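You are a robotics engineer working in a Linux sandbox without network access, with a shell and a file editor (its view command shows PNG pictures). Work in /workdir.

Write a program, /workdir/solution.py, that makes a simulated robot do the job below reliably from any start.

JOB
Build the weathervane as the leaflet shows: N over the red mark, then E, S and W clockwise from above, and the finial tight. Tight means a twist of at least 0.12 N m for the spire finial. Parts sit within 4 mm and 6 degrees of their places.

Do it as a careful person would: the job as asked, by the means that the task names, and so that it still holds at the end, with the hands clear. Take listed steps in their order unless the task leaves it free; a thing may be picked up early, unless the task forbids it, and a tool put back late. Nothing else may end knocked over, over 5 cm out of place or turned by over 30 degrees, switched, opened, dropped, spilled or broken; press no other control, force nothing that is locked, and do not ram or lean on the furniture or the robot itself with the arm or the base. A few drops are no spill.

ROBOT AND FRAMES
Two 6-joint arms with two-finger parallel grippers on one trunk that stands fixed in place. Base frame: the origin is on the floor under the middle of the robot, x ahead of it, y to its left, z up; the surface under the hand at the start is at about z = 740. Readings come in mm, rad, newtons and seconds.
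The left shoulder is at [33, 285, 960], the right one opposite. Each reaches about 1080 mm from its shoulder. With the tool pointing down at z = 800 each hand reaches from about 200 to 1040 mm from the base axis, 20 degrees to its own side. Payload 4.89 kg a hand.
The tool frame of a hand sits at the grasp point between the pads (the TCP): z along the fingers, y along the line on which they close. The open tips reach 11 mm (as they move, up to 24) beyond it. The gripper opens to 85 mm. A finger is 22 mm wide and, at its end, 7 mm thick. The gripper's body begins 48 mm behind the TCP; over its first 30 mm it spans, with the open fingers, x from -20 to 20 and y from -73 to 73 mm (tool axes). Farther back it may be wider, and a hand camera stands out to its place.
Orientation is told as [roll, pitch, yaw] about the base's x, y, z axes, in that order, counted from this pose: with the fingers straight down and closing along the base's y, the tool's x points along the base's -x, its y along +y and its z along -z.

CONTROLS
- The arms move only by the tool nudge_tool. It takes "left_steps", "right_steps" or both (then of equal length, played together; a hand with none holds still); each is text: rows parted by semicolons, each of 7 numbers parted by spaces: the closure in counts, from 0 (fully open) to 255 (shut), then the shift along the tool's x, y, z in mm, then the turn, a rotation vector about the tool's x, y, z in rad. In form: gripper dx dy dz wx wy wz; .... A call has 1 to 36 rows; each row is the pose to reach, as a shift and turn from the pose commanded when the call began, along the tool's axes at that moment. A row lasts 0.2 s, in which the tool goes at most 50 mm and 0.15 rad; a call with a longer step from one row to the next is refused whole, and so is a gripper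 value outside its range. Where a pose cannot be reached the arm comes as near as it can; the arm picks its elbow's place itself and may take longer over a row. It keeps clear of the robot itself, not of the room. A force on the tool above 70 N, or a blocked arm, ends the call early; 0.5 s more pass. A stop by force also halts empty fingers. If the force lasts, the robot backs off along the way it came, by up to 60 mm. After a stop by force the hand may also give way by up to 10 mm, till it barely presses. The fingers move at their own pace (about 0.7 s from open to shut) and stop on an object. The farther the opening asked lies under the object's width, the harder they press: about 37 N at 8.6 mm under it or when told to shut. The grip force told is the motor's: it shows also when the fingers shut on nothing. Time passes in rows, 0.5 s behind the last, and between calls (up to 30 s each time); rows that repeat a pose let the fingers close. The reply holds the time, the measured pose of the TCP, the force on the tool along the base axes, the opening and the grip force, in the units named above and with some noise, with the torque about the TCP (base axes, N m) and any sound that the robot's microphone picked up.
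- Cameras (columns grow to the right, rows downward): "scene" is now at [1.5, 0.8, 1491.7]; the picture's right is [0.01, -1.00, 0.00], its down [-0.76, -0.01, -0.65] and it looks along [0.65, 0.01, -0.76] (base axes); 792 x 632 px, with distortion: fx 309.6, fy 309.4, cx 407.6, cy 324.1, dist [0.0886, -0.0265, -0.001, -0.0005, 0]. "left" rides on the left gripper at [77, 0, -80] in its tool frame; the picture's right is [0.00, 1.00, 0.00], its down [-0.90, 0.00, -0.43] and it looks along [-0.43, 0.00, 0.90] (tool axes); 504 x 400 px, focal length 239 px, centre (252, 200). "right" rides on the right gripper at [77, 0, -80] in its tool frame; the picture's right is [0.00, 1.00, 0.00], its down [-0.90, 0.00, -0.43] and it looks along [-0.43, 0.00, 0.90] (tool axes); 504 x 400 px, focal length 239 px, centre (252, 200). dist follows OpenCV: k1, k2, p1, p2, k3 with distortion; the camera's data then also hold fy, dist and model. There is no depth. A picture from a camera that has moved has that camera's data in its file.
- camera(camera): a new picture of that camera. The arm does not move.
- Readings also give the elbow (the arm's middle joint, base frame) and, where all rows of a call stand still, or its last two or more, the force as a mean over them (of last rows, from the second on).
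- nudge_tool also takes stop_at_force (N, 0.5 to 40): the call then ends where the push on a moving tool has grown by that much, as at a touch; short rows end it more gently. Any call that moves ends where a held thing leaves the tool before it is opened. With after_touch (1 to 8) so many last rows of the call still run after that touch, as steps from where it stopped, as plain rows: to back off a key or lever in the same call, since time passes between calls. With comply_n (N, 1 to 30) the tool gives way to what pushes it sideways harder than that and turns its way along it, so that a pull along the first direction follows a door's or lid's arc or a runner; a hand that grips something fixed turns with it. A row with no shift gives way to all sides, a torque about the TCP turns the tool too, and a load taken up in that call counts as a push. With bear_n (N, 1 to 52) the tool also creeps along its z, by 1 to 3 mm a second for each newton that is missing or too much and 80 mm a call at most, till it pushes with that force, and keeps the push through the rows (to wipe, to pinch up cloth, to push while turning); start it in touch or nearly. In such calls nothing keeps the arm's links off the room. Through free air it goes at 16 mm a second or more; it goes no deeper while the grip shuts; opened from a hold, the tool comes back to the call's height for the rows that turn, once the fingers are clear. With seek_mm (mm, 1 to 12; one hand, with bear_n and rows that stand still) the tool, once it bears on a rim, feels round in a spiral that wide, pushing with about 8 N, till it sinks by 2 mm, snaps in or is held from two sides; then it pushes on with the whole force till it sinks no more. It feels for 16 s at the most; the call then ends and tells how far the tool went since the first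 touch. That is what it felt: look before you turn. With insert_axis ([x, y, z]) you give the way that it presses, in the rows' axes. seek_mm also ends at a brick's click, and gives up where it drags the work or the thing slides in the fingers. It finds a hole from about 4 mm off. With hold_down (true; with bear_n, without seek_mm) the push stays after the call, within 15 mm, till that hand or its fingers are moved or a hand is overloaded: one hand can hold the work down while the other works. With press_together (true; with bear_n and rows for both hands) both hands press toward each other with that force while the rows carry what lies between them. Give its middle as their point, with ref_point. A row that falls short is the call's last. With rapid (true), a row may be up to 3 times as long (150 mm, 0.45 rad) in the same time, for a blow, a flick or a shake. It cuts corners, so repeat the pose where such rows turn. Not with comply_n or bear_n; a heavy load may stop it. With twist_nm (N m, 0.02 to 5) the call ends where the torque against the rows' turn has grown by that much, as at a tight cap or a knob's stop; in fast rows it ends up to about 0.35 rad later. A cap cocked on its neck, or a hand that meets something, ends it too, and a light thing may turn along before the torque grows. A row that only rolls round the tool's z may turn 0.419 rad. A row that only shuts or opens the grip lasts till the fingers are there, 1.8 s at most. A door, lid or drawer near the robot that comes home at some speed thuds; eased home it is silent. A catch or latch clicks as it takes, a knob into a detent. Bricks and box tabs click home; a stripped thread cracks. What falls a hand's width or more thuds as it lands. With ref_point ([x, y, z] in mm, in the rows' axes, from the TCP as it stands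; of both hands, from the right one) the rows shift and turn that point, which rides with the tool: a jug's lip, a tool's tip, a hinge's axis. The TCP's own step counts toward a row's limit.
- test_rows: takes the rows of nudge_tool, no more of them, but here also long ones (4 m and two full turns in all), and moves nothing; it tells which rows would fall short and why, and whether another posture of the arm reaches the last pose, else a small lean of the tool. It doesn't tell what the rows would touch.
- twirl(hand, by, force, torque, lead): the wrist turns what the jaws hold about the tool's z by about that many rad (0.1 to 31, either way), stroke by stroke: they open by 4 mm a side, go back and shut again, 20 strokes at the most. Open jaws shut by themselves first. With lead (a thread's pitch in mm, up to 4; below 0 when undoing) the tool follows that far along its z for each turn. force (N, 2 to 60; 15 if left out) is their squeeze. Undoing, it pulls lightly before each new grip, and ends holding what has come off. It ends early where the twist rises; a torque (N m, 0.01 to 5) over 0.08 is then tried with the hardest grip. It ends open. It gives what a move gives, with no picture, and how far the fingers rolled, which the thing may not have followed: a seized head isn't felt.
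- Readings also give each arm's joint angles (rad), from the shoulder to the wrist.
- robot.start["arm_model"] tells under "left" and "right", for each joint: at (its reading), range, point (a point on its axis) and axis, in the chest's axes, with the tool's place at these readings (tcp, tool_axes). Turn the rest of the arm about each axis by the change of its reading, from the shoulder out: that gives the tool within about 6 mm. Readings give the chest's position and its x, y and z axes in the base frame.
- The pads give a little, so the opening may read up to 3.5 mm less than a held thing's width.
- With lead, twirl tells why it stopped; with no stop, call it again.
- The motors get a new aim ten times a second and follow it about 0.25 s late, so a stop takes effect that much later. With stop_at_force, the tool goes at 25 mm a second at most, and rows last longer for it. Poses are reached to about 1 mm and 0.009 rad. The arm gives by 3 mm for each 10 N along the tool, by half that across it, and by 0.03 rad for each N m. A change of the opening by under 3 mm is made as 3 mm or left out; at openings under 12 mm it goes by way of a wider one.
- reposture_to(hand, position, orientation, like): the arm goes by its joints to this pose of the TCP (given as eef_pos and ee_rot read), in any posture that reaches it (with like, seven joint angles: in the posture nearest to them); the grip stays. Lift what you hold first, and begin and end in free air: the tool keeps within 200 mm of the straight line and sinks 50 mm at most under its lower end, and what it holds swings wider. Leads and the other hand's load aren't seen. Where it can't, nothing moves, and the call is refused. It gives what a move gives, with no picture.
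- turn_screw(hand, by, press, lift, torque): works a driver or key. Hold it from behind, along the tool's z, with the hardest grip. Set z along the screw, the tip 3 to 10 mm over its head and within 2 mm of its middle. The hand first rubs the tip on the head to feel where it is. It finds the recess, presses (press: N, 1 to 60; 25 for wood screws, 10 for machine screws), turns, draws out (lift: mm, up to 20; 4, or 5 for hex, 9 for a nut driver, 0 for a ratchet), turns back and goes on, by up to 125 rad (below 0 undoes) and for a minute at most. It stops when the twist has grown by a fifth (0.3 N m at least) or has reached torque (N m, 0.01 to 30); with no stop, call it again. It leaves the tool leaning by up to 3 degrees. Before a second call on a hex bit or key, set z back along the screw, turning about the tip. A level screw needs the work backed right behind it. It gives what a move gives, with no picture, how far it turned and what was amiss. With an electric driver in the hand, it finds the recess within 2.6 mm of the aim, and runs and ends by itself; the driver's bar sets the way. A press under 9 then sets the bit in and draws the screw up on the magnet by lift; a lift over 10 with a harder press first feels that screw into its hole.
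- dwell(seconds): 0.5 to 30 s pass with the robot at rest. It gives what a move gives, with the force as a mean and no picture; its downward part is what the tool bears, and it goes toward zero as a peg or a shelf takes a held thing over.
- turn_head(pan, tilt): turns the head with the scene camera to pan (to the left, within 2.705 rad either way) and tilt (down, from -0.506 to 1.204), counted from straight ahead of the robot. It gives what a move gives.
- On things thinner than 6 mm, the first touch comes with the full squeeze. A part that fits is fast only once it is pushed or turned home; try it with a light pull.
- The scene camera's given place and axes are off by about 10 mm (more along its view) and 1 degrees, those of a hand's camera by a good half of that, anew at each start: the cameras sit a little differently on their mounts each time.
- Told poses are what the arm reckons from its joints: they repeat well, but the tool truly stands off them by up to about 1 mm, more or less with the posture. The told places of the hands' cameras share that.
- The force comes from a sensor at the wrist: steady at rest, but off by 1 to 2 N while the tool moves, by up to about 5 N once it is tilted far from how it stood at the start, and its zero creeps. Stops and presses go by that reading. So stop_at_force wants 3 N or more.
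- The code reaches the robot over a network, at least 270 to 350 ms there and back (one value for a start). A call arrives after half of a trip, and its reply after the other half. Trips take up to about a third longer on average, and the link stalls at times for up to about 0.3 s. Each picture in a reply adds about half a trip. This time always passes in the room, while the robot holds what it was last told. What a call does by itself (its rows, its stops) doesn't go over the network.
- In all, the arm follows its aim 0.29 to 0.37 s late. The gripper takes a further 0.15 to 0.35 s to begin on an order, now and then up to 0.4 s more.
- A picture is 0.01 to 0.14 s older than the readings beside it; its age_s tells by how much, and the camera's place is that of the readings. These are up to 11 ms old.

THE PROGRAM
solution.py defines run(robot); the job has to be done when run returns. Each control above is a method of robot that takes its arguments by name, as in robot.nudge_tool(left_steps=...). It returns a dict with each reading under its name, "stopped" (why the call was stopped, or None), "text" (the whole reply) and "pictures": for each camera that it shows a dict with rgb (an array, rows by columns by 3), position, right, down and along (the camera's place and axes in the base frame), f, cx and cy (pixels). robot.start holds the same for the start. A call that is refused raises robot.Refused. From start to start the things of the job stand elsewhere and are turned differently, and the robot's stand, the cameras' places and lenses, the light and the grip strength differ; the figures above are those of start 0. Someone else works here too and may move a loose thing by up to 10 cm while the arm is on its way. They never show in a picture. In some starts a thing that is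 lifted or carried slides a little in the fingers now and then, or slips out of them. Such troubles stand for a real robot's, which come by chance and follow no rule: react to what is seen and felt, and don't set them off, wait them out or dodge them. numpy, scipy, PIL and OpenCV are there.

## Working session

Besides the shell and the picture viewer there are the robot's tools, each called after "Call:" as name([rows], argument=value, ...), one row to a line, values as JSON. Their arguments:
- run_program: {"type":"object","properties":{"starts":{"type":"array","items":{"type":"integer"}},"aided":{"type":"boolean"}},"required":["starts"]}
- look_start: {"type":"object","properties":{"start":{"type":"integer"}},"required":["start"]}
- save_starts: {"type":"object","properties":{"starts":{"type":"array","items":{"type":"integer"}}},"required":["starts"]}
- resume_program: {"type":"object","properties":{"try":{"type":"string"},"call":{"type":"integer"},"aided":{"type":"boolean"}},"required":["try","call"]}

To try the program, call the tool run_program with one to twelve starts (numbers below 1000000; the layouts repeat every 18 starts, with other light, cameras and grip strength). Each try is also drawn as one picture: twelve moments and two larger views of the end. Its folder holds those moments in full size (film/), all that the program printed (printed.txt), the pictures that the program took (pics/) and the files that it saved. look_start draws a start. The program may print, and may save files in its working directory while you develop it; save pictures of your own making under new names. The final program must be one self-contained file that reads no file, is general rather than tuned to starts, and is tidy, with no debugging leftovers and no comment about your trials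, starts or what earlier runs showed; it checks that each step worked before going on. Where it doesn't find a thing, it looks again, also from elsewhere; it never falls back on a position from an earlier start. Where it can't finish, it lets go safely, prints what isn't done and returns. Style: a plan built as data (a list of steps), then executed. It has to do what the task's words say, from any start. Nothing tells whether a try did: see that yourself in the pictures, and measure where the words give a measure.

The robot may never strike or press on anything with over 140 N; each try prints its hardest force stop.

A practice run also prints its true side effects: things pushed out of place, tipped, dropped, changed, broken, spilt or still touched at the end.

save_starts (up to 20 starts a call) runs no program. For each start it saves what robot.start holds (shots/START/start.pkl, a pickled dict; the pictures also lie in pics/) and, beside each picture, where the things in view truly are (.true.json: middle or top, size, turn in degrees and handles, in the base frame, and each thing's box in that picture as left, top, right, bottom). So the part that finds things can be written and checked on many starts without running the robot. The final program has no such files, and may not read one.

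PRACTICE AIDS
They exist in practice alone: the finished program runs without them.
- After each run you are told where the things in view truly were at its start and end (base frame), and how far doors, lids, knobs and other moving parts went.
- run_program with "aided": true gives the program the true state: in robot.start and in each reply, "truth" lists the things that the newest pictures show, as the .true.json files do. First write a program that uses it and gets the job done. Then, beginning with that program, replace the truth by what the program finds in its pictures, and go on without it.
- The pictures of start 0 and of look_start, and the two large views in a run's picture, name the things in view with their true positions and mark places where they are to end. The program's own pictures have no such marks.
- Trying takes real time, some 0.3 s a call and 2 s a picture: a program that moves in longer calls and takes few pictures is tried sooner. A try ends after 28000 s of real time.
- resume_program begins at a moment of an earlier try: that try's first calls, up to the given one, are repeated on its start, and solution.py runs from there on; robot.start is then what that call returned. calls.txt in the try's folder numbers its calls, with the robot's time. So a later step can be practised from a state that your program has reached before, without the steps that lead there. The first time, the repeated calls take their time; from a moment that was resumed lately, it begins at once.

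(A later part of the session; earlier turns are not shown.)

```bash
cd /workdir/dev; cat s0_dev.py s1_geometry.py s2_shapes.py
```

```text
import pickle, time, re, base64
np.set_printoptions(precision=1, suppress=True, linewidth=200)
VERBOSE = False
TRUTH = {}
LOG = []
SHOTS = []
NAMES={'foot':'weathervane foot','large globe':'large globe','hub':'compass hub','small globe':'small globe','ring':'nylon bearing ring','arrow':'wind arrow','N':'north arm','E':'east arm','S':'south arm','W':'west arm','finial':'spire finial','globe board':'globe board','letter board':'letter board','leaflet':'weathervane leaflet'}
def note(*a):
    t = ' '.join('%.2f' % x if isinstance(x, (float, np.floating)) else str(x) for x in a)
    LOG.append(t)
    with open('log.txt', 'a') as f: f.write('[%d] %s\n' % (len(SHOTS) - 1, t))
def keep(arm, reply):
    TRUTH.update({t['name']: t for t in reply.get('truth') or []})
    p = dict(reply['pictures'][arm.hand]); p.update(hand=arm.hand, tool=arm.tool, gap=arm.gap, tag='', truth=dict(TRUTH), correction=arm.camera.correction, tone=arm.camera.tone, load=arm.load and arm.load.frame, frames=dict(DEV['builder'].bench.frames), table=DEV['builder'].bench.table, mounted=list(DEV['builder'].bench.mounted))
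    p['rgb'] = None
    SHOTS.append(p)
    with open('shots.pkl', 'ab') as f: pickle.dump(p, f)
DEV = {}
def against(n, f):
    t = TRUTH.get(NAMES[n])
    if not t: return '%s@%s' % (n, f[:3, 3])
    P = SHAPES[n].points; c = (P.min(0) + P.max(0)) / 2
    return '%s d%s tilt %.0f/%d yaw %.1f' % (n, carried(f, c) - t['centre'], angle_between(f[:3, 2], UP), t['tilt'], wrapped(heading(f[:3, 0]) - t['yaw'], 90 if n == 'hub' else 360) if n not in GLOBES + ('ring', 'finial') else 0)

"""Builds the weathervane in the leaflet's order.

Every thing on the table has a model made of convex solids. The hand cameras
are calibrated on the foot, the models are fitted to their pictures, and each
part is gripped, measured again in the fingers, lowered on to its seat by feel
and checked there. Lengths are in mm, angles in degrees unless named otherwise,
and poses are 4 x 4 matrices.
"""
from collections import Counter, namedtuple
from contextlib import suppress
from copy import copy
from functools import cached_property, lru_cache
from itertools import chain, islice, product

import cv2
import numpy as np
from scipy.optimize import linear_sum_assignment
from scipy.spatial import ConvexHull, cKDTree
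from scipy.spatial.transform import Rotation

TABLE = 740.0
UP = np.array([0.0, 0.0, 1.0])


class Trouble(Exception):
    """A step went otherwise than it should."""


# ---------------------------------------------------------------- geometry

def pose(rotation=None, position=(0, 0, 0)):
    result = np.eye(4)
    if rotation is not None:
        result[:3, :3] = rotation
    result[:3, 3] = position
    return result


def shift(x=0.0, y=0.0, z=0.0):
    return pose(None, (x, y, z))


def turn(axis, degrees):
    return pose(Rotation.from_euler(axis, degrees, degrees=True).as_matrix())


def screw(step):
    """The pose given by a shift and a rotation vector in rad."""
    return pose(Rotation.from_rotvec(step[3:]).as_matrix(), step[:3])


def unscrew(frame):
    return np.r_[frame[:3, 3], Rotation.from_matrix(frame[:3, :3]).as_rotvec()]


def inverse(frame):
    return pose(frame[:3, :3].T, -frame[:3, :3].T @ frame[:3, 3])


def carried(frame, points):
    return np.asarray(points) @ frame[:3, :3].T + frame[:3, 3]


def unit(vectors):
    return vectors / (np.linalg.norm(vectors, axis=-1, keepdims=True) + 1e-12)


def angle_between(a, b):
    return np.degrees(np.arccos(np.clip(unit(a) @ unit(b), -1, 1)))


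def wrapped(degrees, period=360):
    return (degrees + period / 2) % period - period / 2


def heading(vector):
    return np.degrees(np.arctan2(vector[1], vector[0]))


def difference(a, b):
    """How far apart two poses are, in mm and in degrees."""
    step = unscrew(inverse(a) @ b)
    return np.linalg.norm(step[:3]), np.degrees(np.linalg.norm(step[3:]))


def between(a, b, share):
    return a @ screw(share * unscrew(inverse(a) @ b))


def pointed(frame, axis):
    """The frame swung about its origin so that its z lies along the axis."""
    swing = unit(np.cross(frame[:3, 2], axis)) * np.radians(angle_between(frame[:3, 2], axis))
    return pose(Rotation.from_rotvec(swing).as_matrix() @ frame[:3, :3], frame[:3, 3])


def tool_pose(position, facing=0.0, slant=0.0):
    """Fingers down, then slanted towards the heading with the camera underneath."""
    return shift(*position) @ turn("z", facing) @ turn("y", 180 - slant)


# ---------------------------------------------------------------- shapes

PAINTS = ("wood", "copper", "brass", "green", "red", "dark", "white", "steel", "paper", "hole")


class Solid:
    """A convex piece of one paint. The dark floor of a hole opens along `facing`."""

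    def __init__(self, points, paint, facing=None):
        self.points = np.asarray(points, float)
        self.paint = paint
        self.facing = facing
        self.hull = ConvexHull(self.points)
        self.planes = np.unique(self.hull.equations.round(5), axis=0)
        self.middle = self.points.mean(0)
        self.radius = np.linalg.norm(self.points - self.middle, axis=1).max()

    def placed(self, frame):
        facing = None if self.facing is None else frame[:3, :3] @ self.facing
        return Solid(carried(frame, self.points), self.paint, facing)

    def shows(self, eye):
        return self.facing is None or unit(eye - self.middle) @ self.facing > 0.6

    def entry(self, eye, rays):
        """The distance along each unit ray to the solid; infinite where the ray misses."""
        distance = np.full(len(rays), np.inf)
        near = np.linalg.norm(np.cross(rays, self.middle - eye), axis=1) < self.radius
        if near.any() and self.shows(eye):
            slope = rays[near] @ self.planes[:, :3].T
            cut = -(self.planes @ np.r_[eye, 1]) / np.where(slope == 0, 1e-12, slope)
            first = np.where(slope < 0, cut, 0).max(1)
            last = np.where(slope >= 0, cut, np.inf).min(1)
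            sunk = 0 if self.facing is None else 6
            distance[near] = np.where(first < last, first - sunk, np.inf)
        return distance

    def holds(self, points):
        return (points @ self.planes[:, :3].T + self.planes[:, 3]).max(1) < 0

    def scatter(self, count, random):
        """Random points of the surface and their normals."""
        corners, normals = self.points[self.hull.simplices], self.hull.equations[:, :3]
        areas = np.linalg.norm(np.cross(corners[:, 1] - corners[:, 0], corners[:, 2] - corners[:, 0]), axis=1)
        if self.facing is not None:
            areas = areas * (normals @ self.facing > 0.9)
        picks = np.searchsorted(np.cumsum(areas), (np.arange(count) + 0.5) / count * areas.sum())
        return np.einsum("nk,nkj->nj", random.dirichlet((1, 1, 1), count), corners[picks]), normals[picks]

    def surface(self, spacing):
        points = []
        for a, b, c in self.points[self.hull.simplices]:
            n = int(max(np.linalg.norm(d) for d in (a - b, b - c, c - a)) / spacing * 1.5) + 1
            u, v = np.triu_indices(n + 1)
            points.append(a + np.outer(u / n, b - c) + np.outer(v / n, c - a))
        points = np.vstack(points)
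        return points[np.unique(np.floor(points / spacing), axis=0, return_index=True)[1]]


class Shape:
    """A thing's solids, with its origin at the middle of its seating face and z up."""

    def __init__(self, solids, spacing=2.5):
        self.solids = solids
        self.spacing = spacing
        self.points = np.vstack([s.points for s in solids])
        self.boxes = np.array([(s.points.min(0), s.points.max(0)) for s in solids])
        self.middle = self.boxes[0].mean(0)
        self.balls = np.array([(*s.middle, s.radius) for s in solids])

    def in_line(self, eye, rays):
        """The solids that some of the unit rays may meet."""
        towards = self.balls[:, :3] - eye
        nearest = (towards @ rays.T).max(1)
        met = (towards ** 2).sum(1) - np.maximum(nearest, 0) ** 2 < self.balls[:, 3] ** 2
        return [solid for solid, hit in zip(self.solids, met) if hit]

    @cached_property
    def surface(self):
        return np.vstack([s.surface(self.spacing) for s in self.solids if s.facing is None])

    @cached_property
    def skin(self):
        """Outer points with their normals and paints; small solids get more than their share."""
        random = np.random.default_rng(0)
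        shares = np.sqrt([s.hull.area for s in self.solids])
        rows = []
        for solid, share in zip(self.solids, shares / shares.sum()):
            points, normals = solid.scatter(int(500 * share) + 1, random)
            for other in self.solids:
                if other is not solid and solid.facing is None:
                    sunk = 0 if other.facing is None else (points - other.middle) @ other.facing
                    probes = points + 0.3 * normals if other.facing is None else (
                        points - np.outer(np.where(abs(sunk) < 3, sunk, 0), other.facing))
                    outside = ~other.holds(probes)
                    points, normals = points[outside], normals[outside]
            rows.append(np.c_[points, normals, np.full(len(points), PAINTS.index(solid.paint))])
        rows = np.vstack(rows).astype(np.float32)
        return rows[:, :3], rows[:, 3:6], rows[:, 6].astype(int)


def box(xs, ys, zs, paint, facing=None):
    return Solid(list(product(xs, ys, zs)), paint, facing)


def square(half, zs, paint, facing=None):
    return box((-half, half), (-half, half), zs, paint, facing)


def lathe(profile, paint, facing=None, sides=24):
    """A solid of revolution about z, from (radius, height) pairs."""
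    angles = np.arange(sides) * 2 * np.pi / sides
    return Solid([(r * np.cos(a), r * np.sin(a), z) for r, z in profile for a in angles], paint, facing)


def post(radius, zs, paint, facing=None):
    return lathe([(radius, z) for z in zs], paint, facing)


def rod(radius, xs, z, paint):
    return post(radius, xs, paint).placed(shift(z=z) @ turn("y", 90))


def plate(outline, half, paint):
    """An upright sheet, from the (x, z) corners of its outline."""
    return Solid([(x, y, z) for x, z in outline for y in (-half, half)], paint)


def strokes(line, width, half, paint):
    """The upright sheets that draw a polyline of (x, z) points."""
    sheets = []
    for a, b in zip(np.array(line[:-1], float), np.array(line[1:], float)):
        side = unit(b - a)[::-1] * (width / 2, -width / 2)
        sheets.append(plate([a - side, a + side, b - side, b + side], half, paint))
    return sheets


def globe(radius, height, bore, sunk):
    rim = np.arcsin(height / 2 / radius)
    profile = [(radius * np.cos(a), height / 2 + radius * np.sin(a)) for a in np.linspace(-rim, rim, 15)]
    return Shape([lathe(profile, "copper", sides=32),
                  post(bore, (height - sunk - 0.1, height - sunk), "hole", UP),
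                  post(bore, (sunk, sunk + 0.1), "hole", -UP)])


def foot_shape():
    def frustum(levels, paint):
        return Solid([(x * half, y * half, z) for half, z in levels for x in (-1, 1) for y in (-1, 1)], paint)
    mark = [(x, y, z) for x, y in ((42.5, 18.2), (42.5, -18.2), (68, 0)) for z in (14, 14.5)]
    return Shape([frustum(((40.4, 14), (12.1, 50)), "green"), Solid(mark, "red"),
                  frustum(((68.5, 0), (70, 1.5), (70, 12.4), (68.4, 14)), "dark"),
                  square(4.5, (50, 126), "steel"), post(4, (126, 210.4), "steel"),
                  lathe([(2.8, 210.4), (2.8, 218.5), (1.8, MAST_TOP)], "steel")])


def hub_shape():
    spoke = [box((11, 26), (-3.5, 3.5), (0, 13), "brass"),
             square(6.5, (0, SOCKET_TOP), "brass").placed(shift(SOCKET_OUT)),
             square(3.4, (SOCKET_TOP - 2.1, SOCKET_TOP - 2), "hole", UP).placed(shift(SOCKET_OUT))]
    return Shape([post(12, (0, 26), "brass")]
                 + [s.placed(turn("z", a)) for a in (0, 90, 180, 270) for s in spoke])


def letter_shape(lines, paint):
    """A letter arm, with its origin at the root of the peg and x towards the letter."""
    return Shape([box((-5.2, 22.3), (-6, 6), (0, 11.8), "brass"), square(3, (-PEG, 0), "brass"),
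                  box((22.3, 78.5), (-2.4, 2.4), (3, 9), "brass")]
                 + [s for line in lines for s in strokes(line, 5, 1.5, paint)])


def arrow_shape():
    feather = [(-x, 22.3 + side * z) for x, z in ((46, 0), (67, 14), (88, 19.5), (111.5, 16), (135, 0))
               for side in (-1, 1)]
    return Shape([post(8.5, (0, 33.3), "brass"), post(4.3, (33.2, 33.3), "hole", UP),
                  rod(3, (-71, -8), 22.3, "copper"), rod(3, (8, 87), 22.3, "copper"),
                  plate([(81, 5.8), (81, 38.8), (126, 22.3)], 2, "brass"), plate(feather, 0.7, "green")])


def board_shape(half_x, half_y, pegs):
    return Shape([box((-half_x, half_x), (-half_y, half_y), (0, 18), "wood")]
                 + [peg.placed(shift(x, y, 18)) for x, y, peg in pegs], 4.0)


MAST_TOP = 219.5
PITCH = 1.0
SOCKET_OUT = 32.0
SOCKET_TOP = 20.0
PEG = 18.0
LETTER_SOCKETS = [(x, y) for x in (-96, 29) for y in (-75, 75)]
RING_PEG, ARROW_PEG = (-7.5, 10), (-12.5, 95)

SHAPES = {
    "foot": foot_shape(),
    "large globe": globe(28, 52, 7.3, 3.0),
    "hub": hub_shape(),
    "N": letter_shape([[(50.7, 9.3), (50.7, 44.4), (77.1, 9.3), (77.1, 44.4)]], "red"),
    "E": letter_shape([[(50.6, 8.4), (50.6, 46)], [(50.6, 43.5), (78.5, 43.5)], [(50.6, 27.2), (73, 27.2)],
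                       [(50.6, 10.9), (78.5, 10.9)]], "dark"),
    "S": letter_shape([[(78.1, 38.4), (71.9, 43.4), (55.4, 43.4), (50.2, 37.7), (50.2, 32.4), (55.4, 27.2),
                        (71.9, 27.2), (77.1, 22), (77.1, 16.7), (71.9, 11), (55.4, 11), (49.2, 16)]], "dark"),
    "W": letter_shape([[(47.5, 44.7), (55.3, 9.4), (63.5, 36.8), (71.7, 9.4), (79.5, 44.7)]], "dark"),
    "small globe": globe(19.8, 36, 5.0, 3.2),
    "ring": Shape([post(11, (0, 12), "white")]),
    "arrow": arrow_shape(),
    "finial": Shape([lathe([(11.4, 0), (11.4, 12.5), (4, 18)], "brass"),
                     lathe([(3.5, 18), (7.2, 24.5), (0.7, 44)], "brass")]),
    "globe board": board_shape(102.5, 125, [(-42, -76, post(4, (0, 20), "wood")),
                                            (66.5, -89, post(6, (0, 20), "wood")),
                                            (67, 0.5, post(4, (0, 20), "wood")),
                                            (*RING_PEG, post(5, (0, 10), "wood")),
                                            (*ARROW_PEG, post(6, (0, 14), "wood"))]),
    "letter board": board_shape(120, 110, [(x, y, square(7.8, (0, 17.8), "wood")) for x, y in LETTER_SOCKETS]),
    "leaflet": Shape([Solid([(x, y + dy, z) for x in (-210, 210) for y, z in ((-96, 0), (38, 265))
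                             for dy in (0, 3)], "paper"),
                      Solid([(x, y, z) for x in (-170, 170) for y, z in ((-88, 0), (96, 0), (22, 215))],
                            "steel")], 8.0),
}
LETTERS = ("N", "E", "S", "W")
GLOBES = ("large globe", "small globe")
SELF_RIGHTING = ("ring", "finial")
ROUND = (*GLOBES, *SELF_RIGHTING)
FLAT = ("foot", "leaflet", "globe board", "letter board")
STOCK = {"globe board": [(("ring",), shift(*RING_PEG, 28)), (("arrow",), shift(*ARROW_PEG, 32))],
         "letter board": [(LETTERS, shift(x, y, 36)) for x, y in LETTER_SOCKETS]}


@lru_cache(maxsize=None)
def symmetries(name):
    """The turns of a part that leave it looking the same."""
    turns = [turn("z", yaw) for yaw in range(0, 360, 90 if name == "hub" else 15 if name in ROUND else 360)]
    if name in (*GLOBES, "ring"):
        middle = SHAPES[name].middle
        turns += [shift(*middle) @ turn("x", 180) @ shift(*-middle) @ other for other in turns]
    return turns
```

```bash
cd /workdir/dev; cat s3_vision.py
```

```text
# ---------------------------------------------------------------- pictures

MOUNT = shift(77, 0, -80.4) @ turn("y", -25.49) @ turn("z", 90)
BIAS = 0.5
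Thing = namedtuple("Thing", "shape frame")
Outline = namedtuple("Outline", "points pixels normals paints")


def ramp(values, low, high):
    return np.clip((values - low) / (high - low), 0, 1)


class Camera:
    """What is learnt of a hand camera: its offset from the told place, and the table's colour in it."""

    def __init__(self):
        self.correction = np.eye(4)
        self.tone = np.zeros(3, np.float32)

    def balance(self, views):
        spots = np.array(list(product(range(400, 1000, 15), range(-500, 500, 15), [TABLE])))
        colours = np.log(np.vstack([view.read(view.smooth, spots)[view.sees(spots)] for view in views]) + 6)
        self.tone = np.median(colours - colours[:, 1:2], axis=0) + np.median(colours[:, 1])


class View:
    """A picture of a hand camera, with the hand's pose and opening at that moment."""

    def __init__(self, picture, camera, tcp, gap):
        self.smooth = cv2.GaussianBlur(picture["rgb"].astype(np.float32), (0, 0), 0.6)
        self.size = np.array(self.smooth.shape[1::-1])
        self.focal = picture["f"]
        self.centre = np.array([picture["cx"], picture["cy"]]) - 0.5
        axes = np.c_[picture["right"], picture["down"], picture["along"]]
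        self.tool = pose(axes @ MOUNT[:3, :3].T, tcp)
        self.camera = camera
        self.hand = [Thing(hand_shape(round(gap)), self.tool)]

    @property
    def frame(self):
        return self.tool @ MOUNT @ self.camera.correction

    def project(self, local):
        """Pixels of points in the camera's frame."""
        return local[..., :2] / np.maximum(local[..., 2:], 5) * self.focal + self.centre

    def pixels(self, points):
        return self.project(carried(inverse(self.frame), points))

    def rays(self, pixels):
        return unit(np.c_[(pixels - self.centre) / self.focal, np.ones(len(pixels))]) @ self.frame[:3, :3].T

    def read(self, image, points):
        columns, rows = np.clip(self.pixels(points).round(), 0, self.size - 1).astype(int).T
        return image[rows, columns]

    def sees(self, points):
        return self.read(self.open, points) > 0

    def cover(self, things):
        """The pixels that the things' solids cover, for each paint."""
        masks = np.zeros((len(PAINTS), *self.size[::-1]), np.uint8)
        for shape, frame in things:
            for solid in shape.solids:
                local = carried(inverse(self.frame) @ frame, solid.points)
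                if local[:, 2].max() > 20:
                    corners = cv2.convexHull(self.project(local).round().astype(np.int32))
                    cv2.fillConvexPoly(masks[PAINTS.index(solid.paint)], corners, 1)
        return masks

    @property
    def open(self):
        """The pixels that show the room rather than the hand."""
        hidden = cv2.dilate(self.cover(self.hand).max(0), np.ones((5, 5)))
        return np.pad(1 - hidden[1:-1, 1:-1], 1)

    @cached_property
    def paints(self):
        """For each paint and pixel, how much the pixel looks like that paint, from 0 to 1."""
        r, light, b = np.moveaxis(np.log(self.smooth + 6) - self.camera.tone, 2, 0)
        warm, yellow = r - light, light - b
        green = ramp(-warm, 0.14, 0.28) * ramp(yellow, -0.2, -0.1)
        red = ramp(warm - 1.2 * yellow, 0.25, 0.45)
        copper = ramp(warm - 0.7 * yellow, 0.05, 0.12) * ramp(warm, 0.14, 0.22) * (1 - red)
        brass = ramp(yellow - warm, 0.08, 0.18) * ramp(yellow, 0.12, 0.22) * (1 - green)
        plain = np.clip(1 - green - red - copper - brass, 0, 1)
        dark = plain * ramp(-light, 0.5, 0.8) * ramp(-warm - yellow, -0.4, -0.25)
        wood = (plain - dark) * ramp(warm + yellow, 0.08, 0.18)
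        grey = plain - dark - wood
        around = cv2.medianBlur(self.smooth[:, :, 1].astype(np.uint8), 81) + 6.0
        white = grey * ramp(0.3 * np.log(np.maximum((self.smooth[:, :, 1] + 6) / around, 1)) - yellow, 0.04, 0.075)
        steel = grey * ramp(-warm - yellow, 0.05, 0.12) * ramp(-light, -0.1, 0.1)
        sheet = grey * ramp(-yellow, 0.02, 0.05) * ramp(light, -0.3, -0.1)
        ink = cv2.morphologyEx(self.smooth[:, :, 1], cv2.MORPH_BLACKHAT, np.ones((7, 7))) > 20
        paper = cv2.morphologyEx(sheet, cv2.MORPH_CLOSE, np.ones((9, 9)))
        paper *= ramp(cv2.GaussianBlur(paper * ink, (0, 0), 20), 0.005, 0.02)
        closed = cv2.morphologyEx(light, cv2.MORPH_CLOSE, np.ones((31, 31)))
        hole = ramp(closed - light, 0.25, 0.55) * ramp(-light, 0.6, 1.0)
        return np.array([wood, copper * (1 - hole / 2), brass, green, red, dark, white, steel, paper, hole],
                        np.float32)

    def evidence(self, others):
        """What speaks for and against each paint; nothing where the hand or other things are seen."""
        masks = np.array([cv2.dilate(mask, np.ones((5, 5))) for mask in self.cover(others)])
        return (self.paints - 0.3) * self.open * (1 - np.minimum(2 * (masks * self.paints).max(0), 1))

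    def cast(self, things, pixels):
        """For each pixel the distance to the first solid of the things, and that solid."""
        rays = self.rays(pixels)
        depth, first = np.full(len(rays), np.inf), np.full(len(rays), None)
        for shape, frame in (*self.hand, *things):
            eye, local = carried(inverse(frame), self.frame[:3, 3]), rays @ frame[:3, :3]
            for solid in shape.in_line(eye, local):
                entry = solid.entry(eye, local)
                first[entry < depth] = solid
                depth = np.minimum(depth, entry)
        return depth, first

    def outline(self, thing, others):
        """Visible points of the thing's outlines, with their outward normals in the picture."""
        to_camera = inverse(self.frame) @ thing.frame
        eye = inverse(to_camera)[:3, 3]
        points, normals, solids = [], [], []
        for solid in thing.shape.solids:
            local = carried(to_camera, solid.points)
            if local[:, 2].min() < 10 or not solid.shows(eye):
                continue
            pixels = self.project(local)
            a = cv2.convexHull(pixels.astype(np.float32), returnPoints=False)[:, 0]
            b = np.roll(a, -1)
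            lengths = np.linalg.norm(pixels[b] - pixels[a], axis=1)
            ends = np.cumsum(lengths)
            marks = np.arange(1, ends[-1], max(2, ends[-1] / 250))
            edge = np.searchsorted(ends, marks)
            share = ((ends[edge] - marks) / lengths[edge])[:, None]
            points.append(solid.points[a[edge]] * share + solid.points[b[edge]] * (1 - share))
            normals.append(unit(pixels[b[edge]] - pixels[a[edge]])[:, ::-1] * (1, -1))
            solids += [solid] * len(edge)
        if not solids:
            return None
        points, normals, solids = np.vstack(points), np.vstack(normals), np.array(solids)
        pixels = self.project(carried(to_camera, points))
        depth, met = self.cast([thing, *others], np.vstack([pixels - 0.4 * normals, pixels + 2 * normals]))
        count = len(points)
        keep = (met[:count] == solids) & [not b or b.paint != a.paint for a, b in zip(solids, met[count:])]
        keep &= ((depth[count:] > np.linalg.norm(points - eye, axis=1) - 6)
                 | [s.facing is not None for s in solids])
        keep &= ((pixels > 3) & (pixels < self.size - 4)).all(1)
        paints = np.array([PAINTS.index(s.paint) for s in solids])
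        return Outline(points[keep], pixels[keep], normals[keep], paints[keep]) if keep.any() else None

    def edges(self, line, reach):
        """How far along its normal each outline point's edge lies, and how clear that edge is."""
        steps = np.arange(-reach - 3, reach + 3.1, 0.5)
        spots = (line.pixels[:, None] + line.normals[:, None] * steps[:, None]).astype(np.float32)
        colour = cv2.remap(self.smooth, spots, None, cv2.INTER_CUBIC, borderMode=cv2.BORDER_REPLICATE)
        change = colour[:, 7:-5] - colour[:, 5:-7]
        grey = change.mean(2, keepdims=True)
        strength = np.sqrt(grey[..., 0] ** 2 + 4 * ((change - grey) ** 2).sum(2))
        columns, rows = np.moveaxis(np.clip(spots.round(), 0, self.size - 1).astype(int), 2, 0)
        paint = self.paints[line.paints[:, None], rows, columns]
        inside = np.maximum(paint[:, 2:-10], paint[:, 4:-8])
        trust = 0.1 + np.clip(inside - np.minimum(paint[:, 9:-3], paint[:, 12:]), 0, 1)
        steps, each = steps[6:-6], np.arange(len(spots))
        peak = (strength[:, 1:-1] >= np.maximum(strength[:, :-2], strength[:, 2:]))
        merit = (np.sqrt(strength) * trust * np.exp(-(steps / reach) ** 2))[:, 1:-1] * peak
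        best = 1 + merit.argmax(1)
        before, top, after = (strength[each, best + k] for k in (-1, 0, 1))
        offset = steps[best] + 0.25 * np.clip((before - after) / np.minimum(before - 2 * top + after, -1e-6), -1, 1)
        return offset, peak.any(1) * ramp(top, 0, 8) ** 2 * np.minimum(2 * trust[each, best], 1)


@lru_cache(maxsize=None)
def hand_shape(gap, camera=False):
    boxes = hand_boxes(gap) if camera else np.delete(hand_boxes(gap), (3, 4, 5), axis=0)
    return Shape([Solid(corners, "dark") for corners in box_corners(boxes)], 3.0)


# ---------------------------------------------------------------- fitting

def fit(thing, views, others, slack, pivot=None, reaches=(6, 4, 3, 2), camera=None):
    """The pose that lays the thing's outlines on the pictures' edges, and the share of them that match.

    slack holds the expected shifts and turns along the pivot's axes. A given camera is calibrated too.
    Blur may shift all edges outwards or inwards, which is fitted along with the pose.
    """
    shape, frame = thing
    pivot = frame @ shift(*shape.middle) if pivot is None else pivot
    stiffness = 1 / np.r_[slack[:3], np.radians(slack[3:]), 8, 8, 8, 0.012, 0.012, 0.012, BIAS] ** 2
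    moved, matched = np.zeros(6), 0.0
    for reach in reaches:
        rows = []
        for view in views:
            line = view.outline(Thing(shape, frame), others)
            if line:
                local = carried(inverse(view.frame) @ frame, line.points)
                pull = np.c_[line.normals, -(line.normals * local[:, :2]).sum(1) / local[:, 2]]
                pull *= view.focal / local[:, 2:]
                to_pivot = inverse(pivot @ screw(moved)) @ view.frame
                along = pull @ to_pivot[:3, :3].T
                mount = -np.c_[pull, np.cross(local, pull)] * (view.camera is camera)
                rows.append(np.c_[along, np.cross(carried(to_pivot, local), along), mount, np.ones(len(local)),
                                  np.transpose(view.edges(line, reach))])
        if not rows:
            return frame, 0.0
        slopes, offsets, clarity = np.split(np.vstack(rows), (13, 14), axis=1)
        offsets, clarity = offsets[:, 0], clarity[:, 0]
        so_far = np.r_[moved, unscrew(camera.correction) if camera else np.zeros(6), 0]
        step = np.zeros(13)
        for scale in reach / np.array([2, 2, 3, 4, 4, 4]):
            weights = 0.25 * clarity / (1 + ((offsets - slopes @ step) / scale) ** 2)
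            step = np.linalg.solve(slopes.T @ (slopes * weights[:, None]) + np.diag(stiffness),
                                   slopes.T @ (weights * offsets) - stiffness * so_far)
        moved = unscrew(screw(moved) @ screw(step[:6]))
        frame = screw(unscrew(pivot @ screw(moved) @ inverse(pivot) @ thing.frame))
        if camera:
            camera.correction = camera.correction @ screw(step[6:12])
        matched = np.mean(clarity * (abs(offsets - slopes @ step) < 1.2))
    return frame, matched


def exposure(thing, view, others):
    """How well the view shows each point of the thing's skin."""
    points, normals = carried(thing.frame, thing.shape.skin[0]), thing.shape.skin[1] @ thing.frame[:3, :3].T
    sight = view.frame[:3, 3] - points
    in_front = view.cast([thing, *others], view.pixels(points))[0] > np.linalg.norm(sight, axis=1) - 8
    return np.maximum((unit(sight) * normals).sum(1), 0) * view.sees(points) * in_front


def support(thing, views, others, least=0.05):
    """The share of the thing's visible skin that shows its paint; less if under the least share is in view."""
    points, paints = carried(thing.frame, thing.shape.skin[0]), thing.shape.skin[2]
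    seen = total = 0.0
    for view in views:
        weights = exposure(thing, view, others)
        seen += weights @ view.read(np.moveaxis(view.paints, 0, 2), points)[np.arange(len(points)), paints]
        total += weights.sum()
    return seen / max(total, least * len(points))


def scores(shape, frames, clues):
    """For each pose, how much the clues (pairs of view and evidence) speak for the shape standing so."""
    points, normals, paints = shape.skin
    result = np.zeros(len(frames))
    for view, evidence in clues:
        relative = (inverse(view.frame) @ frames).astype(np.float32)
        x, y, z = np.moveaxis(relative[:, :3, :3] @ points.T + relative[:, :3, 3:], 1, 0)
        zoom = np.float32(view.focal) / np.maximum(z, 5)
        columns, rows = (np.clip(a * zoom + np.float32(c + 0.5), 0, n - 1).astype(np.int32)
                         for a, c, n in zip((x, y), view.centre, view.size))
        sight = -np.einsum("nji,nj->ni", relative[:, :3, :3], relative[:, :3, 3]) - shape.middle
        result += (np.maximum(unit(sight) @ normals.T, 0) * evidence[paints, rows, columns]).sum(1)
    return result


def jiggled(frames, middle, spread, random):
    """The poses shifted and turned at random about a point of theirs, along the room's axes."""
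    steps = random.normal(size=(len(frames), 6)) * spread
    result = frames.copy()
    result[:, :3, :3] = Rotation.from_rotvec(steps[:, 3:], degrees=True).as_matrix() @ frames[:, :3, :3]
    result[:, :3, 3] += steps[:, :3] + (frames - result)[:, :3, :3] @ middle
    return result


def anneal(shape, frames, clues, spread):
    """The best pose that grows out of the given ones by ever finer random changes, and its score."""
    random = np.random.default_rng(0)
    for share in (1, 0.7, 0.5, 0.35, 0.25, 0.15, 0.1):
        frames = frames[np.argsort(-scores(shape, frames, clues))[:20]]
        quarters = [frames[:3] @ shift(*shape.middle) @ turn("z", a) @ shift(*-shape.middle) for a in (90, 180, 270)]
        parents = np.repeat(np.vstack([frames, *quarters]), 10, axis=0)
        frames = np.vstack([frames, *quarters, jiggled(parents, shape.middle, share * np.array(spread), random)])
    final = scores(shape, frames, clues)
    return frames[final.argmax()], final.max()


def sightings(shape, clues, spots, count):
    """The spots of a grid where most views show the paint of the shape's first solid."""
    solid = shape.solids[0]
    flat = spots.reshape(-1, 3)
    votes = sum(view.read(evidence[PAINTS.index(solid.paint)], flat) for view, evidence in clues)
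    blur = solid.radius / 3 / np.linalg.norm(spots[1, 0, 0] - spots[0, 0, 0])
    votes = cv2.GaussianBlur(np.maximum(votes, 0).reshape(spots.shape[:3]), (0, 0), blur).ravel()
    found = []
    while len(found) < count and votes.max() > 0.1:
        found.append(flat[votes.argmax()])
        votes[np.linalg.norm((flat - found[-1])[:, :2], axis=1) < max(30, solid.radius)] = 0
    return found


def bore_seen(globe, views):
    """The globe's pose with its bore on the dark spot that the views show; None if they show none."""
    shape, frame = globe
    centred = frame @ shift(*shape.middle)
    count = np.arange(2000)
    heights, angles = count / 1000 - 0.9995, count * np.pi * (3 - np.sqrt(5))
    axes = np.c_[np.sqrt(1 - heights[:, None] ** 2) * np.c_[np.cos(angles), np.sin(angles)], heights]
    apart = np.degrees(np.arccos(np.clip(axes @ axes.T, -1, 1)))
    core, rim = apart < 11, (apart > 21) & (apart < 30)
    spot = core / core.sum(1, keepdims=True) - 3 * rim / rim.sum(1, keepdims=True)
    votes, clearest = np.zeros((2, len(axes)))
    for view, end in product(views, (1, -1)):
        points = centred[:3, 3] + end * axes * (shape.middle[2] - 1)
        square = ramp(end * (unit(view.frame[:3, 3] - points) * axes).sum(1), 0.35, 0.55)
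        dark = np.where(view.sees(points), view.read(view.paints[PAINTS.index("hole")], points), 1)
        clearest = np.maximum(clearest, square * (spot @ dark))
        votes += square * view.sees(points) * (np.maximum(spot @ dark, 0) - 0.2)
    best = votes.argmax()
    note("bore", votes[best], clearest[best])  # dev
    if votes[best] < 0.3 or clearest[best] < 0.65:
        return None
    axis = np.maximum(votes - 0.6 * votes[best], 0) * (apart[best] < 15) @ axes
    return pointed(centred, axis * np.sign(axis @ frame[:3, 2])) @ shift(*-shape.middle)


def measured(load, views, others):
    """A held thing with its pose in the hand as the views show it, the first being that hand's own.

    It can slide and turn between the pads. One view cannot tell how far off it is, so with only one a slide is
    taken to have gone downwards.
    """
    (shape, held), tool = load, views[0].tool
    shown, whole = (exposure(Thing(shape, tool @ held), views[0], hiding).sum() for hiding in (others, []))
    if shown < 0.6 * whole:
        note("load hidden")  # dev
        return load
    pads = tool @ shift(z=10) @ turn("y", np.degrees(np.arctan2(-tool[2, 0], -tool[2, 2])))
    sideways = 0.7 if len(views) == 1 else 5

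    def refined(start):
        pivot = pose(pads[:3, :3], carried(start, shape.middle))
        frame, matched = fit(Thing(shape, start), views, others, (sideways, 0.3, 3, 0.3, 3, 0.3), pivot,
                             (10, 6, 4, 3, 2))
        slide = unscrew(inverse(pads) @ frame @ inverse(tool @ held) @ pads)
        unlikely = abs(slide[0]) / sideways / 40 + abs(slide[2]) / 400 + abs(slide[4]) / 9
        return matched * support(Thing(shape, frame), views, others) - unlikely, frame

    merit, frame = refined(tool @ held)
    note("load", len(views), merit, unscrew(inverse(pads) @ frame @ inverse(tool @ held) @ pads) * [1, 1, 1, 57, 57, 57])  # dev
    slides = np.array([shift(x, 0, z) @ turn("y", angle)
                       for angle in range(-60, 61, 5) for x in range(-12, 13, 3) for z in range(-9, 19, 2)])
    starts = pads @ slides @ inverse(pads) @ tool @ held
    order = np.argsort(-scores(shape, starts, [(view, view.evidence(others)) for view in views]))
    for start in starts[np.r_[order[slides[order, 0, 3] == 0][:4:2], order[:9:3]]]:
        better, other = refined(start)
        if better > max(merit + 0.03, 0.35) and max(difference(other, frame)) > 2:
            merit, frame = better, other
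            note("  slid", merit, unscrew(inverse(pads) @ frame @ inverse(tool @ held) @ pads) * [1, 1, 1, 57, 57, 57])  # dev
    return Thing(shape, inverse(tool) @ frame)
```

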